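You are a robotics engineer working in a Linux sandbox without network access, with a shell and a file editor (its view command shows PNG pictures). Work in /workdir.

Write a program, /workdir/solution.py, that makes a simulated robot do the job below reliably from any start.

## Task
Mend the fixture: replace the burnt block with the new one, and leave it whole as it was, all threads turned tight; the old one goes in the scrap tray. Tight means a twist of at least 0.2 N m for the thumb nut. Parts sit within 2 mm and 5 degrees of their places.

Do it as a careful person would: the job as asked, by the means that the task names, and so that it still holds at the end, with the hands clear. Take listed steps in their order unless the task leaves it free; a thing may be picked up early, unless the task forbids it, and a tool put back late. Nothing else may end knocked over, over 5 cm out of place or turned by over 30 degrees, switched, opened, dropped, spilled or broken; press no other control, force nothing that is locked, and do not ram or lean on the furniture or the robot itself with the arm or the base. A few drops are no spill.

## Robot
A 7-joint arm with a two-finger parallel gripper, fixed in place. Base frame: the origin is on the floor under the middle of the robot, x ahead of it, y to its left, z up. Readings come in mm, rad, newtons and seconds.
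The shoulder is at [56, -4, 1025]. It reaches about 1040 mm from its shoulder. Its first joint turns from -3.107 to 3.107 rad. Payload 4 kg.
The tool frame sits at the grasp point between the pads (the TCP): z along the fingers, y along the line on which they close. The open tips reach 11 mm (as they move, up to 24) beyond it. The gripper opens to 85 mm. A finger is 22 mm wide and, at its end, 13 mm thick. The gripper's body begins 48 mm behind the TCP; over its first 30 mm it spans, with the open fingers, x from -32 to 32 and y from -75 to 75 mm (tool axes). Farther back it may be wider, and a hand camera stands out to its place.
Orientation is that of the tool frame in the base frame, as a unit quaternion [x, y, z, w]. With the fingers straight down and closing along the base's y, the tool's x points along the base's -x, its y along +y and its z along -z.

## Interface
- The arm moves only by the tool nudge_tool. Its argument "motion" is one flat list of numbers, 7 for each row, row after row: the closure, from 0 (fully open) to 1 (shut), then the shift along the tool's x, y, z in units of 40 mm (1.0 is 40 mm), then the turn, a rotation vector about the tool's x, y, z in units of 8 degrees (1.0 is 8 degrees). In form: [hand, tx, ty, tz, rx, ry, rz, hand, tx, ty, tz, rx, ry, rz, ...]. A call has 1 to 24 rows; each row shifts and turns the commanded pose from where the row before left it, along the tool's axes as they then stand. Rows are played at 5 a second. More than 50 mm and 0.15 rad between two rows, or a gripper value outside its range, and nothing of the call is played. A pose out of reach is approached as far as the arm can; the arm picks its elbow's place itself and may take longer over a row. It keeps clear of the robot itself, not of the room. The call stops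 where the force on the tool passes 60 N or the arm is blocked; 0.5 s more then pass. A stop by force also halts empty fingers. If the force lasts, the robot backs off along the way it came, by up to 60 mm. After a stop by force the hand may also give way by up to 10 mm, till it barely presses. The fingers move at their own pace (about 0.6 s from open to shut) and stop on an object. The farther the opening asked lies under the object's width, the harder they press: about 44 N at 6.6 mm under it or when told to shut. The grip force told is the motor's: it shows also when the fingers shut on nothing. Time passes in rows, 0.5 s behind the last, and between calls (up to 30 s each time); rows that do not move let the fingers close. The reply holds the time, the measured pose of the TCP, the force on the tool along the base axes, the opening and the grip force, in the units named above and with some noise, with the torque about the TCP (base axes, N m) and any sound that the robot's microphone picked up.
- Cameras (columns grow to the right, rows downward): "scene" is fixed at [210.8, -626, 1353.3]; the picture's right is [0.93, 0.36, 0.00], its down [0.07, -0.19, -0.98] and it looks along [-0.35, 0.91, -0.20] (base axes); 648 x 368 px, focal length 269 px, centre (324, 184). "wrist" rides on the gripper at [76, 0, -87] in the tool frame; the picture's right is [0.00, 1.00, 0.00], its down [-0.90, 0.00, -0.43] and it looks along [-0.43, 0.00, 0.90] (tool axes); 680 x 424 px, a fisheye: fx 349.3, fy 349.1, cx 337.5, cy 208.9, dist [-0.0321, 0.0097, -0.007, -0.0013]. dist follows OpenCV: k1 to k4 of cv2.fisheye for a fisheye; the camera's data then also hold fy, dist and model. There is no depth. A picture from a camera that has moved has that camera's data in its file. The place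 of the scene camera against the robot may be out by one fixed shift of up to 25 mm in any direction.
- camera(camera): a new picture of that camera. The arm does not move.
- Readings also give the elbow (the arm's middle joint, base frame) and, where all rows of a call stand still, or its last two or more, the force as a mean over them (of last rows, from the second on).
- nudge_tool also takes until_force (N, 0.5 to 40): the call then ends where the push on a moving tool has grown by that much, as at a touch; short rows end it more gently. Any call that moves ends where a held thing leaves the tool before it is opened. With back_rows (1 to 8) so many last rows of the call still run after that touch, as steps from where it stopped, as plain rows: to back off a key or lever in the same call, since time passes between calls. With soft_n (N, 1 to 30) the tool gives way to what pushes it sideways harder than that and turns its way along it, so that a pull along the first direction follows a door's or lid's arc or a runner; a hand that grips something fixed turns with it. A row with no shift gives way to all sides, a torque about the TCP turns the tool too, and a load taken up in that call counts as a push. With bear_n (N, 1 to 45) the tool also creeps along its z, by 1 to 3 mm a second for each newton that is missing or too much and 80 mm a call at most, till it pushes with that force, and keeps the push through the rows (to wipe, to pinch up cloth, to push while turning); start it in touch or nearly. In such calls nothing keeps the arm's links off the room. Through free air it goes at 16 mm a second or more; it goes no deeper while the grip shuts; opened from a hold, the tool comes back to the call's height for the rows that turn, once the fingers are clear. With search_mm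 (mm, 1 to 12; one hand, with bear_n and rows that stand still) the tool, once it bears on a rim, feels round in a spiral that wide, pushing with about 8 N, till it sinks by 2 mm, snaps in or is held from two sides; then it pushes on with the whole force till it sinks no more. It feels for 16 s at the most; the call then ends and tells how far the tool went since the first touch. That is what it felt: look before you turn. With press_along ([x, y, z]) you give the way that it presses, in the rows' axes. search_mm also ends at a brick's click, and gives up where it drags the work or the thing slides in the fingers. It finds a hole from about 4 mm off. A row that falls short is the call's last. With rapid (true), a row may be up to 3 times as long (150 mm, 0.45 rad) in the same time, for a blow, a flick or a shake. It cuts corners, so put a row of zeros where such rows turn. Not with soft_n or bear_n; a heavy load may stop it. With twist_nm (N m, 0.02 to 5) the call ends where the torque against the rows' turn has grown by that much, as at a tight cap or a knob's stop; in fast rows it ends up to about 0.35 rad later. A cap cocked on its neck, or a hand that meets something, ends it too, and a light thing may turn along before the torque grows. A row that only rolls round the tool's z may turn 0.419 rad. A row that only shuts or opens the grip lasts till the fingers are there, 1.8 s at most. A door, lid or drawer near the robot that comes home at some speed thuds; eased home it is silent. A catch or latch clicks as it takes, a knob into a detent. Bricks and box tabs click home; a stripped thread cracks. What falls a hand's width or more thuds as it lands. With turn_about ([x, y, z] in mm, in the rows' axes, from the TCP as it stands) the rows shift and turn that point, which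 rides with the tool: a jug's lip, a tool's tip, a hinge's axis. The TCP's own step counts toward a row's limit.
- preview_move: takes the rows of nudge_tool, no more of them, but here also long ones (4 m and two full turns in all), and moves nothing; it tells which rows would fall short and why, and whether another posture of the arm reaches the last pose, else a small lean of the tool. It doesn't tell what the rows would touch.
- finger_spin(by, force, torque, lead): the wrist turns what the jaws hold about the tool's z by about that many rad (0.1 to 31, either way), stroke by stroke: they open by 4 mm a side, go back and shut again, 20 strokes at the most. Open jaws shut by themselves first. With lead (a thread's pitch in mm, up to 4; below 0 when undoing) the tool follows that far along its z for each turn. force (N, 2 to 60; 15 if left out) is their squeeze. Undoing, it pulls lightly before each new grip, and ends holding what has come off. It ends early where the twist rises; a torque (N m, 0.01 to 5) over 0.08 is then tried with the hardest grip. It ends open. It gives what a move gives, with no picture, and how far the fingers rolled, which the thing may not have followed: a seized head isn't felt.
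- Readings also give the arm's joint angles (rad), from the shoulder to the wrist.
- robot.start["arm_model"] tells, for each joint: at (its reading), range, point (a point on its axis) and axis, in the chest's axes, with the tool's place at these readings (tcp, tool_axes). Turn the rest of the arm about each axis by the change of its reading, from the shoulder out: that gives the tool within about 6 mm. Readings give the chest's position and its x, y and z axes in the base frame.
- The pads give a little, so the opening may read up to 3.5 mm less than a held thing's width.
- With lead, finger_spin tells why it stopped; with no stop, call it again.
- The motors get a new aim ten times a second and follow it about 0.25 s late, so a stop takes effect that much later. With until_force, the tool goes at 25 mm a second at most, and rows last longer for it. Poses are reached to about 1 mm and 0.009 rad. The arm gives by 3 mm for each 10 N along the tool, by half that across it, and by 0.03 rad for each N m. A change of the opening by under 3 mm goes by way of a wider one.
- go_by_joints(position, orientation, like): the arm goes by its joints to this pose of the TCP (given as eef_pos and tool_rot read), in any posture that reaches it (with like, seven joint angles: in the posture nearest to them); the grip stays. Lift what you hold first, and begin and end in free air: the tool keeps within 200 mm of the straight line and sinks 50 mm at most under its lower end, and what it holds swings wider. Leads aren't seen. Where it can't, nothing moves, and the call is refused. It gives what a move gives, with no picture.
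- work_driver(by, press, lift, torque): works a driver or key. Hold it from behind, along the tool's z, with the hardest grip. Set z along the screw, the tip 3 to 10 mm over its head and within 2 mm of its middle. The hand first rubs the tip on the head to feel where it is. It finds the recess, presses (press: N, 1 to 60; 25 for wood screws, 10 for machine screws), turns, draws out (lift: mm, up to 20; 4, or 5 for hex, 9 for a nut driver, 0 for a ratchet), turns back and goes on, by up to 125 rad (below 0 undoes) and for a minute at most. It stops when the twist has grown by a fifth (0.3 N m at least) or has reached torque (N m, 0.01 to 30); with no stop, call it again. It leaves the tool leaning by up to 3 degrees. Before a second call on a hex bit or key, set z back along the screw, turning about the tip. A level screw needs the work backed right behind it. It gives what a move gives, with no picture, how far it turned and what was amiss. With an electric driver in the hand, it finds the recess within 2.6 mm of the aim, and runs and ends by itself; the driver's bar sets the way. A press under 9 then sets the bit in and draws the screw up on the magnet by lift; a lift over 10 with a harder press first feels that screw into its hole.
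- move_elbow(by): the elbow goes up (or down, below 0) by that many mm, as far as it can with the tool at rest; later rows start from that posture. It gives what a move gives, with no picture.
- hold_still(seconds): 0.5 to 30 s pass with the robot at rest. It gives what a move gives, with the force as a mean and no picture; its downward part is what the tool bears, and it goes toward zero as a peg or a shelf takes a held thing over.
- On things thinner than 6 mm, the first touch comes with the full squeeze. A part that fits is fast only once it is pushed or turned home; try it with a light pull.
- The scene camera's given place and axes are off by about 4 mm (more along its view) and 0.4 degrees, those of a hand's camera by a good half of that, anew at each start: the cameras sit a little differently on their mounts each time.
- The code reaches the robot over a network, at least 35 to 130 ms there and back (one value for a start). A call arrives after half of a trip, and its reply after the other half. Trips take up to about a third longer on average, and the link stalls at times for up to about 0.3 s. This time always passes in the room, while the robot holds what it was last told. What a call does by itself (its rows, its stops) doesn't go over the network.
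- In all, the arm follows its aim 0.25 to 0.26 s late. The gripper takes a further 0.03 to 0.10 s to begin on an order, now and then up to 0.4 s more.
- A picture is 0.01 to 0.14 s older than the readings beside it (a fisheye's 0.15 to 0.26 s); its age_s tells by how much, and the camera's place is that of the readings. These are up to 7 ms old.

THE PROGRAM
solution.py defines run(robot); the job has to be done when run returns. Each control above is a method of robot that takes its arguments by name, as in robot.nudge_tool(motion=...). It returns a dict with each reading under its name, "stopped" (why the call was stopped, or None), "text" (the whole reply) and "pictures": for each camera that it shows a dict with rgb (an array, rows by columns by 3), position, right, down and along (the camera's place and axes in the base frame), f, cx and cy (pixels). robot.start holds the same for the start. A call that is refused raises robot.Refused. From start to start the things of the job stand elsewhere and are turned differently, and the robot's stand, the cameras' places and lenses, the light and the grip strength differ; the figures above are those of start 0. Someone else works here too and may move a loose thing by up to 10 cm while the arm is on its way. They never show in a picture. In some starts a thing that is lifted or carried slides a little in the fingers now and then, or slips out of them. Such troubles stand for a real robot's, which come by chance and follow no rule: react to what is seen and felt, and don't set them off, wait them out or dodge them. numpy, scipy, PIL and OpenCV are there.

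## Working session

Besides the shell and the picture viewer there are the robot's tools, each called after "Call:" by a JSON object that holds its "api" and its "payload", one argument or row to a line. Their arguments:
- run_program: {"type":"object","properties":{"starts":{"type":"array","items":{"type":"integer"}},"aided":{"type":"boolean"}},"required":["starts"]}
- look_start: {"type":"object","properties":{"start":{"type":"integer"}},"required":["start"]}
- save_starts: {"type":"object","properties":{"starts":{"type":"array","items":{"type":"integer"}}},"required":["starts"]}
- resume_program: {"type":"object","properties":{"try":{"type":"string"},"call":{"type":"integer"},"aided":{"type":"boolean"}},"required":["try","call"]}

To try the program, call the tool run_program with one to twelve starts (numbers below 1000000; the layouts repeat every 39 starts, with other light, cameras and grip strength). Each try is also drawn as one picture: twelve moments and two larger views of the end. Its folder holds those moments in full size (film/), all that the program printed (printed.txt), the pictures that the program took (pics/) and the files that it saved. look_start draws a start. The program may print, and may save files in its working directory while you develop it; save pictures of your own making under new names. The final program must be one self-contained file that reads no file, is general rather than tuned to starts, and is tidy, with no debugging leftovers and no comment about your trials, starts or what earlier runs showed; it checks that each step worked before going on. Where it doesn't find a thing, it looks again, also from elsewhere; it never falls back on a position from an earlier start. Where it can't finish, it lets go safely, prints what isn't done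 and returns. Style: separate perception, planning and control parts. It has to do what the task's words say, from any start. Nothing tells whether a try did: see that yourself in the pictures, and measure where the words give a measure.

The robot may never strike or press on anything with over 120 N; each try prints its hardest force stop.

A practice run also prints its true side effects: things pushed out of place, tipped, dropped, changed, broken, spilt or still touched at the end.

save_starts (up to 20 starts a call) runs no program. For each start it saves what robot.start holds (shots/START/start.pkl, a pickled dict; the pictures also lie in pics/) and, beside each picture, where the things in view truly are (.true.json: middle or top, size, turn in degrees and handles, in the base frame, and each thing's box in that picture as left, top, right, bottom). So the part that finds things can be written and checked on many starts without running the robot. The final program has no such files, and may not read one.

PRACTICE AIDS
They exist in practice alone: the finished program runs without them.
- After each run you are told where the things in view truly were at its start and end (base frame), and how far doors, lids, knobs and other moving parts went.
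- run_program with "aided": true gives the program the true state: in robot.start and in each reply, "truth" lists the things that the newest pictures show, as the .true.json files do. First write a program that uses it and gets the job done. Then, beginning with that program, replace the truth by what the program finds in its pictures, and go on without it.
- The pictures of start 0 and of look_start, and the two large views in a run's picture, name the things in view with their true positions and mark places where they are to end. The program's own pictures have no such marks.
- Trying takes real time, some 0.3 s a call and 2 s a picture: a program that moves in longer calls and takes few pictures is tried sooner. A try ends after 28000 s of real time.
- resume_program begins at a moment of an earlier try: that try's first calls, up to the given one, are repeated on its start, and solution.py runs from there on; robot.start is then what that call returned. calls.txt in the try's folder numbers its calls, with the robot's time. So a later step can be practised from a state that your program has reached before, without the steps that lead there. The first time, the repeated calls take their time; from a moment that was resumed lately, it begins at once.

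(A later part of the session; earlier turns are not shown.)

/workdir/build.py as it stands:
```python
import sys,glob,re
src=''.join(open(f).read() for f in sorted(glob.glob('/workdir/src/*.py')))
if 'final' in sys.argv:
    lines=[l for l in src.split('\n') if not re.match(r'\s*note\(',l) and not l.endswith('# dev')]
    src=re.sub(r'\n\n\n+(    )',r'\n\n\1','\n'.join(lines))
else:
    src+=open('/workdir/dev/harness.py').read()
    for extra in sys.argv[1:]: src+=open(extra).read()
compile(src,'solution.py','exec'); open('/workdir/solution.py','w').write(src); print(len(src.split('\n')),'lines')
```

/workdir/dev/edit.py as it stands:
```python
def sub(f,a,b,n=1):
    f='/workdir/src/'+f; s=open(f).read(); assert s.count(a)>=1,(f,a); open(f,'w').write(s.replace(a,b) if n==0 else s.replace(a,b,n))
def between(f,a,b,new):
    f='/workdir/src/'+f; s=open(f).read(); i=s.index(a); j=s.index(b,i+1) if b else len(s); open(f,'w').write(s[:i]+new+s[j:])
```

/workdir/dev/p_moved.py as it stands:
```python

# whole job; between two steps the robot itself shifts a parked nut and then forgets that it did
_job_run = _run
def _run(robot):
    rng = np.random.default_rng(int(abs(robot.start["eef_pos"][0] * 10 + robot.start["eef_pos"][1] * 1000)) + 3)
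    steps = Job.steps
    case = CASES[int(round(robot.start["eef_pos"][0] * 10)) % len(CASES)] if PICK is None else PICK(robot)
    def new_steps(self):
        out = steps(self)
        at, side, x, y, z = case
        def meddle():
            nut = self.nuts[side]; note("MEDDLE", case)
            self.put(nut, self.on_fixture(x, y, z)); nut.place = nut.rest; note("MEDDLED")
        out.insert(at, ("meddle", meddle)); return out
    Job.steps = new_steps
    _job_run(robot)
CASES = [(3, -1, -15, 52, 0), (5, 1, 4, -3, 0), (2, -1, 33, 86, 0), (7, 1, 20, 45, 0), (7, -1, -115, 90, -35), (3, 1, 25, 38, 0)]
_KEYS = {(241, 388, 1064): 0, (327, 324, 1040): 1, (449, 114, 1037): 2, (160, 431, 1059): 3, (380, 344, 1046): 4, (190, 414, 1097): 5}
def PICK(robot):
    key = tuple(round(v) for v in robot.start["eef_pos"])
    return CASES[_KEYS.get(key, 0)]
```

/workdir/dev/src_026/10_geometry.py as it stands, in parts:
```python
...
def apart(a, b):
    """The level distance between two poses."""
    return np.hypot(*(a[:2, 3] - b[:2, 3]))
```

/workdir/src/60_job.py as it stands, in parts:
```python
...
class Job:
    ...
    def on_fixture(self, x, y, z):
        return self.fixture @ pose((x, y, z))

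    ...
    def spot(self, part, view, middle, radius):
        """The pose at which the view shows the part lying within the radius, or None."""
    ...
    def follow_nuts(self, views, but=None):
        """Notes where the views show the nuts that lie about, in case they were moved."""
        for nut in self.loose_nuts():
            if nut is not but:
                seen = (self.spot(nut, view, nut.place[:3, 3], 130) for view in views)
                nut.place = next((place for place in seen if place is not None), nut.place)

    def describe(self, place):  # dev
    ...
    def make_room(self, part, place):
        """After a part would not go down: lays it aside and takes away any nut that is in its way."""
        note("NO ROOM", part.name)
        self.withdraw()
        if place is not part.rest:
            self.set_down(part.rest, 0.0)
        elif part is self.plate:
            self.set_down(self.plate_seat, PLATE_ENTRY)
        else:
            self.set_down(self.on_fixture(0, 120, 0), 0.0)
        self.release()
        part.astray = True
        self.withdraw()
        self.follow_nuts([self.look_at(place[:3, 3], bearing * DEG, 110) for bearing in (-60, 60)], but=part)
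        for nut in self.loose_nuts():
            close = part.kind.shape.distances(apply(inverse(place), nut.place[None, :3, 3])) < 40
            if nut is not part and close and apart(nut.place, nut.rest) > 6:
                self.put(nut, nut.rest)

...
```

```bash
cd /workdir && grep -n -A200 MEDDLE runs/028_start75/notes.txt | cut -c1-220 | grep -v "turn " | head -120; for s in 48 55 57; do echo == $s; grep -E "MEDDL|NO ROOM|MISHAP|STEP" runs/028_start$s/notes.txt | cut -c1-150; done
```

```text
35:[129] MEDDLE (3, 1, 25, 38, 0)
36-[132] spot right thumb nut as expected 0.90 (35.9,90.2,0.1 yaw -90.1 tilt 0.0 ends 0)
37-[135] pick right thumb nut (35.7,90.2,27.3 yaw 75.5 tilt 179.8 ends -0) 26.40 34.60
38-[141] grip right thumb nut [ 0.32  0.7  27.04] [ 0.19  0.7  -0.17] [ 0.06 -0.75  0.  ]
39-[142] hover (24.1,37.9,3.9 yaw -89.6 tilt 0.2 ends 0) [0.2, -1.3, 3.2]
40-[145] grip right thumb nut [ 0.63  0.58 25.9 ] [ 0.31 -0.12 -1.14] [-0.01 -0.38 -0.  ]
41-[145] lowered (24.0,38.2,5.0 yaw -89.7 tilt 0.3 ends 0) [-0.1, -0.2, 0.5]
42-[149] spot right thumb nut as expected 0.91 (23.5,37.6,0.1 yaw -89.7 tilt 0.0 ends 0)
43:[149] MEDDLED
44-[149] STEP take off the clamp plate 306.40
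45-[152] spot clamp plate as expected 0.98 (-0.2,-0.2,5.9 yaw 0.1 tilt 0.0 ends 0)
46-[155] MISHAP the fingers met something beside the clamp plate t: 315.2 | eef_pos: [137.1, 602.3, 817.5] | tool_rot: [0.924, -0.383, 0.001, -0.001] | wrist_force: [0.4, 0.0, -0.2] | moment: [0.01, 0.01, 0.01] | finger_
47-[172] spot left thumb nut [(0.0, '(-35.0,90.2,0.0 yaw -99.8 tilt 0.0 ends 0)'), (0.93, '(25.8,38.5,0.0 yaw 45.1 tilt 0.0 ends -0)')]
48-[172] spot right thumb nut [(0.09, '(35.9,92.2,-0.0 yaw -0.0 tilt 0.0 ends -0)')]
49-[172] spot right thumb nut [(0.08, '(33.0,92.5,0.0 yaw -0.0 tilt 0.0 ends 0)'), (0.93, '(-35.2,89.9,-0.0 yaw 45.1 tilt 0.0 ends -0)')]
50-[172] examined clamp plate (-0.2,-0.2,5.9 yaw 0.1 tilt 0.0 ends 0) (-0.1,-0.2,6.4 yaw -179.9 tilt 0.6 ends -0) 0.93
51-[178] pick clamp plate (0.2,-0.0,25.9 yaw -179.8 tilt 179.6 ends 0) 35.90 37.00
52-[184] grip clamp plate [-0.29  0.67 19.94] [-0.43  0.67  0.49] [ 0.01 -0.02  0.42]
53-[185] hover (0.1,51.0,17.2 yaw -0.3 tilt 0.1 ends 0) [0.8, 0.8, 1.3]
54-[188] grip clamp plate [-0.24  0.61 19.67] [ 0.05 -0.06 -0.27] [-0.01 -0.01 -0.19]
55-[188] lowered (0.1,51.0,17.4 yaw -0.2 tilt 0.2 ends 0) [0.1, 0.2, 0.8]
56-[188] NO ROOM clamp plate
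57-[192] grip clamp plate [-0.38  0.59 19.72] [-0.14 -0.02  0.05] [-0.02 -0.12 -0.12]
58-[194] hover (-0.1,0.0,29.4 yaw 0.1 tilt 0.2 ends -0) [-0.4, 0.6, -1.4]
59-[197] grip clamp plate [-0.31  0.55 19.64] [ 0.07 -0.04 -0.08] [-0.03 -0.    0.07]
60-[197] lowered (-0.2,0.6,14.3 yaw -0.1 tilt 0.1 ends 0) [0.1, 0.1, 0.0]
61-[198] KEYS {'the tool went since the first touch': [-0.6, -0.9, -7.9]}
62-[198] STOPPED stopped in row 2: it sank and bears again, or is held from two sides; the commanded pose is now the measured one
63-[198] felt (-0.2,-0.4,6.3 yaw -0.0 tilt 0.2 ends 0) [0.3, -0.6, 1.1]
64-[201] grip clamp plate [-0.43  0.89 20.18] [-0.11  0.34  0.54] [ 0.02  0.5  -0.14]
65-[201] lowered (-0.2,0.0,5.7 yaw 0.1 tilt 0.5 ends -0) [0.4, 0.4, 0.8]
66-[210] spot left thumb nut as expected 0.85 (25.9,38.2,0.0 yaw 45.1 tilt 0.0 ends -0)
67-[210] spot right thumb nut as expected 0.92 (-35.1,89.9,-0.0 yaw 45.1 tilt 0.0 ends -0)
68-[214] spot left thumb nut as expected 0.84 (26.1,38.4,0.1 yaw 45.1 tilt 0.0 ends -0)
69-[214] pinches -7.9 -8.0 -8.0 -7.9 -7.9 -7.3 -8.0 -7.9 -7.8 -7.7
70-[214] pinch (26.1,38.3,33.7 yaw 87.4 tilt 179.5 ends 0) 34.84 -7.98
71-[225] pinched (26.7,37.6,34.2 yaw 87.4 tilt 179.3 ends 1) 27.10 35.70 [-0.4, -0.5, -0.3]
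72-[225] lay out (-35.1,89.6,34.2 yaw 102.3 tilt 180.0 ends 0) (-36.0,89.9,0.1 yaw 60.0 tilt 0.7 ends -1)
73-[230] laid (-36.6,89.9,17.0 yaw 59.9 tilt 0.5 ends -0) [0.0, 0.0, 0.9]
74-[232] MISHAP the left thumb nut had to be laid out first t: 421.6 | eef_pos: [174.9, 691.2, 875.5] | tool_rot: [0.878, 0.478, 0.002, 0.001] | wrist_force: [0.7, 0.6, 0.1] | moment: [-0.03, -0.02, 0.0] | finger_gap: 35
75-[246] spot right thumb nut [(0.65, '(-35.1,89.7,-0.0 yaw 45.1 tilt 0.0 ends -0)')]
76-[246] examined left thumb nut (-36.6,89.9,17.0 yaw 59.9 tilt 0.5 ends -0) (-35.2,89.7,17.4 yaw 99.9 tilt 1.0 ends -1) 0.77
== 48
[0] STEP find the fixture, the new block and the tray 0.00
[33] STEP take off the left thumb nut 37.40
[85] STEP take off the right thumb nut 158.10
[141] STEP meddle 282.20
[141] MEDDLE (3, -1, -15, 52, 0)
[161] MEDDLED
[161] STEP take off the clamp plate 304.00
[181] NO ROOM clamp plate
[266] STEP put the burnt block in the scrap tray 428.00
[291] STEP put the new block on its pins 455.40
[320] STEP put the clamp plate back 489.60
[346] STEP screw on the left thumb nut 519.10
[404] STEP screw on the right thumb nut 642.70
[470] STEP tighten the left thumb nut 775.50
[485] STEP tighten the right thumb nut 804.10
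[504] STEP confirm that all parts are in their places 835.50
== 55
[0] STEP find the fixture, the new block and the tray 0.00
[30] STEP take off the left thumb nut 34.40
[87] STEP take off the right thumb nut 161.00
[141] STEP take off the clamp plate 288.00
[166] STEP put the burnt block in the scrap tray 314.30
[195] STEP meddle 346.80
[195] MEDDLE (5, 1, 4, -3, 0)
[217] MEDDLED
[217] STEP put the new block on its pins 370.30
[244] NO ROOM new block
[331] STEP put the clamp plate back 529.70
[362] STEP screw on the left thumb nut 562.80
[443] STEP screw on the right thumb nut 713.20
[518] STEP tighten the left thumb nut 856.30
[534] STEP tighten the right thumb nut 885.80
[555] STEP confirm that all parts are in their places 921.00
== 57
[0] STEP find the fixture, the new block and the tray 0.00
[30] STEP take off the left thumb nut 32.20
[91] STEP meddle 159.70
[91] MEDDLE (2, -1, 33, 86, 0)
[116] MEDDLED
[116] STEP take off the right thumb nut 184.30
[166] NO ROOM right thumb nut
[229] MISHAP the fingers met something beside the right thumb nut t: 368.3 | eef_pos: [293.4, 548.3, 814.6] | tool_rot: [0.899, 0.438, -0.002, 0.004] 
[267] MISHAP the right thumb nut had to be laid out first t: 426.6 | eef_pos: [297.3, 500.7, 858.3] | tool_rot: [0.924, -0.382, -0.001, 0.0] | wrist_f
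[282] STEP take off the clamp plate 441.20
[305] STEP put the burnt block in the scrap tray 467.10
[332] STEP put the new block on its pins 493.80
[370] STEP put the clamp plate back 537.60
[399] STEP screw on the left thumb nut 569.60
[471] STEP screw on the right thumb nut 701.20
[538] STEP tighten the left thumb nut 828.10
[557] STEP tighten the right thumb nut 861.80
[572] STEP confirm that all parts are in their places 889.40
```

View /workdir/runs/028_start75/film.png

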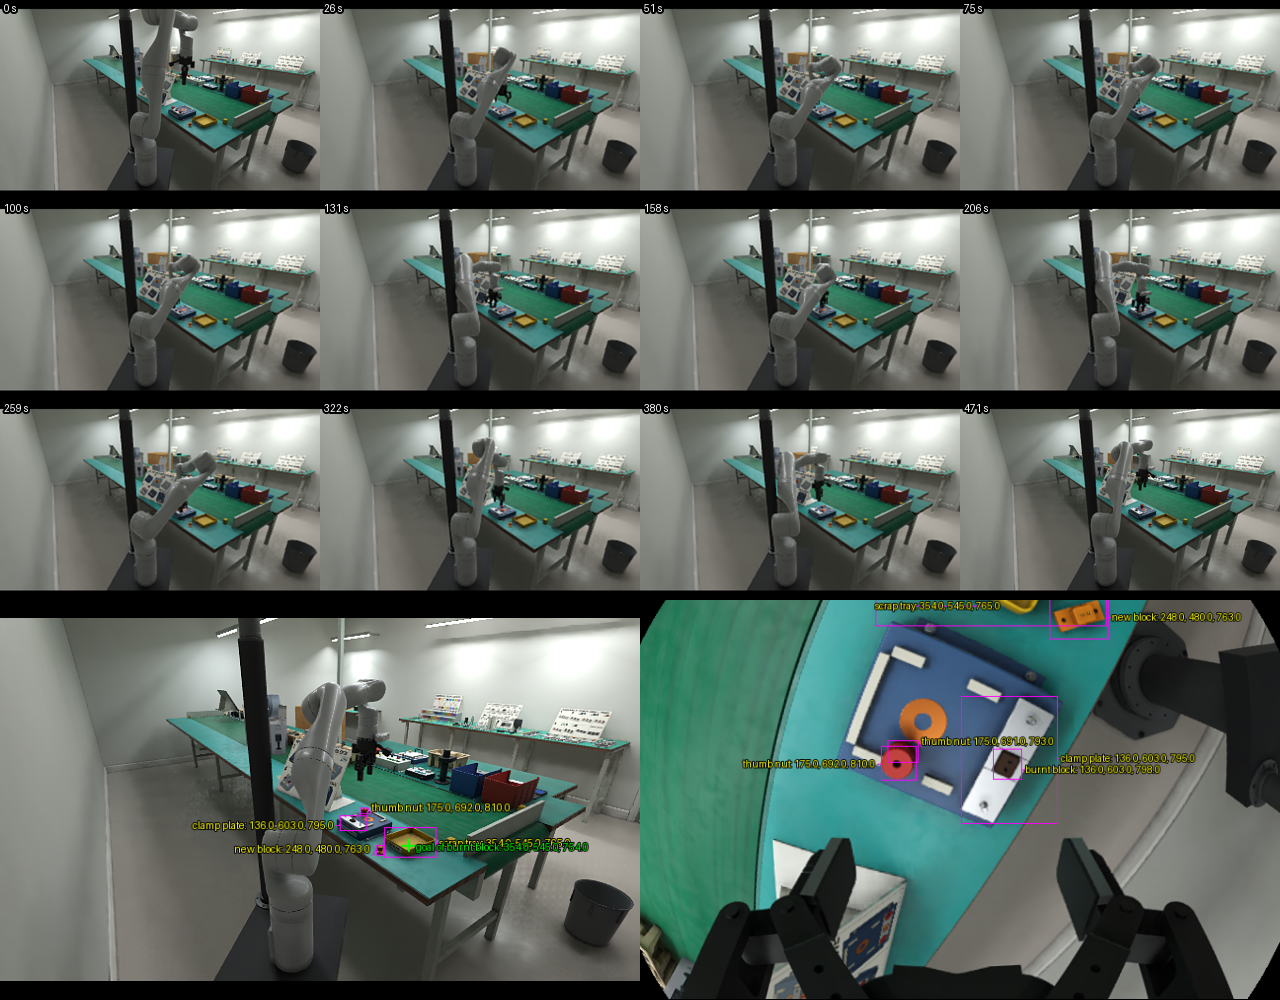

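```bash
cd /workdir && sed -n '/NO ROOM/,/STEP take off the clamp/p' runs/028_start57/notes.txt | cut -c1-200
```

```text
[166] NO ROOM right thumb nut
[171] grip right thumb nut [ 0.14 -0.37 26.62] [ 0.2   0.11 -0.25] [ 0.01  0.22 -0.  ]
[172] hover (-0.6,121.0,4.0 yaw -90.0 tilt 0.4 ends 0) [0.1, -0.8, 0.3]
[175] grip right thumb nut [ 0.3  -0.47 26.29] [ 0.16 -0.09 -0.33] [-0.01  0.14  0.  ]
[175] lowered (-0.5,120.8,4.4 yaw -90.0 tilt 0.4 ends 0) [0.5, -0.8, -0.3]
[185] spot left thumb nut [(0.08, '(-39.5,92.9,0.0 yaw 0.0 tilt 0.0 ends 0)'), (0.91, '(32.7,85.5,-0.0 yaw 44.9 tilt 0.0 ends -0)')]
[189] spot left thumb nut as expected 0.91 (33.1,85.3,0.1 yaw 44.9 tilt 0.0 ends -0)
[194] pick left thumb nut (33.1,85.3,27.4 yaw 94.8 tilt 179.9 ends -0) 27.10 42.20
[200] grip left thumb nut [ 0.15  0.53 26.77] [ 0.08  0.53 -0.57] [ 0.  -0.2  0. ]
[201] hover (-36.1,89.7,1.6 yaw 50.3 tilt 0.3 ends -0) [-0.6, 0.4, -0.7]
[204] grip left thumb nut [ 0.18  0.56 26.79] [0.02 0.03 0.02] [-0.07 -0.33 -0.  ]
[204] lowered (-36.2,90.2,0.5 yaw 50.3 tilt 0.5 ends -0) [0.0, 0.9, 0.3]
[208] spot left thumb nut as expected 0.88 (-36.4,90.4,0.1 yaw 50.3 tilt 0.0 ends -0)
[221] spot left thumb nut as expected 0.97 (-36.5,90.5,0.2 yaw 50.3 tilt 0.0 ends -0)
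[221] examined right thumb nut (-0.5,120.8,4.4 yaw -90.0 tilt 0.4 ends 0) (-0.6,121.6,0.2 yaw 156.9 tilt 0.9 ends -1) 0.85
[229] MISHAP the fingers met something beside the right thumb nut t: 368.3 | eef_pos: [293.4, 548.3, 814.6] | tool_rot: [0.899, 0.438, -0.002, 0.004] | wrist_force: [-0.1, 0.7, 0.5] | moment: [0.03, -
[244] spot left thumb nut as expected 0.97 (-36.5,90.3,0.3 yaw 50.3 tilt 0.1 ends -0)
[244] examined right thumb nut (-0.6,121.6,0.2 yaw -93.1 tilt 0.9 ends 1) (-0.1,121.7,0.3 yaw 119.4 tilt 1.7 ends -1) 0.87
[244] pinches -7.9 -8.0 -7.9 -8.0 -7.9 -7.9 -7.9 -8.0 -8.0 -7.9
[244] pinch (-0.3,122.0,34.6 yaw -0.6 tilt 179.4 ends -0) 34.88 -7.98
[260] pinched (-0.2,122.2,34.3 yaw -0.9 tilt 179.3 ends 0) 26.60 43.20 [1.0, -0.4, 0.7]
[260] lay out (36.2,90.1,34.2 yaw -0.3 tilt 180.0 ends 0) (36.3,90.0,0.2 yaw -90.0 tilt 1.5 ends -0)
[265] laid (35.8,90.2,0.2 yaw -89.7 tilt 1.4 ends -0) [-0.2, 0.8, 0.0]
[267] MISHAP the right thumb nut had to be laid out first t: 426.6 | eef_pos: [297.3, 500.7, 858.3] | tool_rot: [0.924, -0.382, -0.001, 0.0] | wrist_force: [-1.0, 0.5, -0.1] | moment: [0.02, 0.0, -0.0
[282] spot left thumb nut as expected 0.98 (-36.1,90.0,0.3 yaw 50.3 tilt 0.1 ends -0)
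[282] examined right thumb nut (35.8,90.2,0.2 yaw -89.7 tilt 1.4 ends -0) (35.5,90.7,0.3 yaw -147.8 tilt 1.8 ends -0) 0.85
[282] STEP take off the clamp plate 441.20
```

```bash
cd /workdir && python3 - <<'E'
import sys; sys.path.insert(0,'dev')
from edit import *
sub('60_job.py','self.on_fixture(0, 120, 0)','self.on_fixture(0, 115, 0)')
sub('60_job.py','''                seen = (self.spot(nut, view, nut.place[:3, 3], 130) for view in views)
                nut.place = next((place for place in seen if place is not None), nut.place)
''','''                seen = [self.spot(nut, view, nut.place[:3, 3], 130) for view in views]
                nut.place = min((place for place in seen if place is not None),
                                key=lambda place: apart(place, nut.place), default=nut.place)
''')
s=open('dev/p_moved.py').read()
s=s.replace("CASES = [(3, -1, -15, 52, 0),","CASES = [(3, 1, -22, 40, 0),")
open('dev/p_moved.py','w').write(s)
E
python3 build.py dev/p_moved.py
```

```text
1749 lines
```

Call:
{"api": "run_program", "payload": {
  "starts": [75,48],
  "aided": true
}}

```text
start 75: the program ran to its end; ended at 940 s after 555 calls; force stops 0; side effects: none; picture: runs/029_start75/film.png
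truly, at the start (base frame, mm): new block middle [248.0, 480.0, 763.0], turned 94.0 degrees; clamp plate middle [136.0, 603.0, 795.0], turned -45.0 degrees; thumb nut middle [104.0, 636.0, 807.0], turned -45.0 degrees; thumb nut middle [169.0, 571.0, 807.0], turned -45.0 degrees; burnt block middle [136.0, 603.0, 798.0], turned -45.0 degrees; scrap tray top [354.0, 545.0, 754.0], turned -48.0 degrees; scrap tray middle [354.0, 545.0, 765.0], turned -48.0 degrees
truly, at the end (base frame, mm): new block middle [137.0, 603.0, 798.0], turned 135.0 degrees; clamp plate middle [137.0, 603.0, 795.0], turned -46.0 degrees; thumb nut middle [104.0, 636.0, 807.0], turned -179.0 degrees; thumb nut middle [169.0, 571.0, 807.0], turned 167.0 degrees; burnt block middle [355.0, 544.0, 767.0], turned -66.0 degrees; scrap tray top [354.0, 545.0, 754.0], turned -48.0 degrees; scrap tray middle [354.0, 545.0, 765.0], turned -48.0 degrees
The fixture is mended.

start 48: the program ran to its end; ended at 1471 s after 849 calls; force stops 0; side effects: none; picture: runs/029_start48/film.png
truly, at the start (base frame, mm): new block middle [382.0, 349.0, 763.0], turned -154.0 degrees; clamp plate middle [278.0, 462.0, 795.0], turned -45.0 degrees; thumb nut middle [245.0, 494.0, 807.0], turned -45.0 degrees; thumb nut middle [310.0, 429.0, 807.0], turned -45.0 degrees; burnt block middle [278.0, 462.0, 798.0], turned -45.0 degrees; scrap tray top [514.0, 322.0, 754.0], turned -34.0 degrees; scrap tray middle [514.0, 322.0, 765.0], turned -34.0 degrees
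truly, at the end (base frame, mm): new block middle [278.0, 462.0, 798.0], turned -45.0 degrees; clamp plate middle [278.0, 461.0, 795.0], turned -45.0 degrees; thumb nut middle [245.0, 494.0, 807.0], turned 123.0 degrees; thumb nut middle [310.0, 429.0, 807.0], turned 155.0 degrees; burnt block middle [513.0, 321.0, 767.0], turned -74.0 degrees; scrap tray top [514.0, 322.0, 754.0], turned -34.0 degrees; scrap tray middle [514.0, 322.0, 765.0], turned -34.0 degrees; leaflet middle [85.0, 775.0, 883.0], turned -32.0 degrees
The fixture is mended.
```

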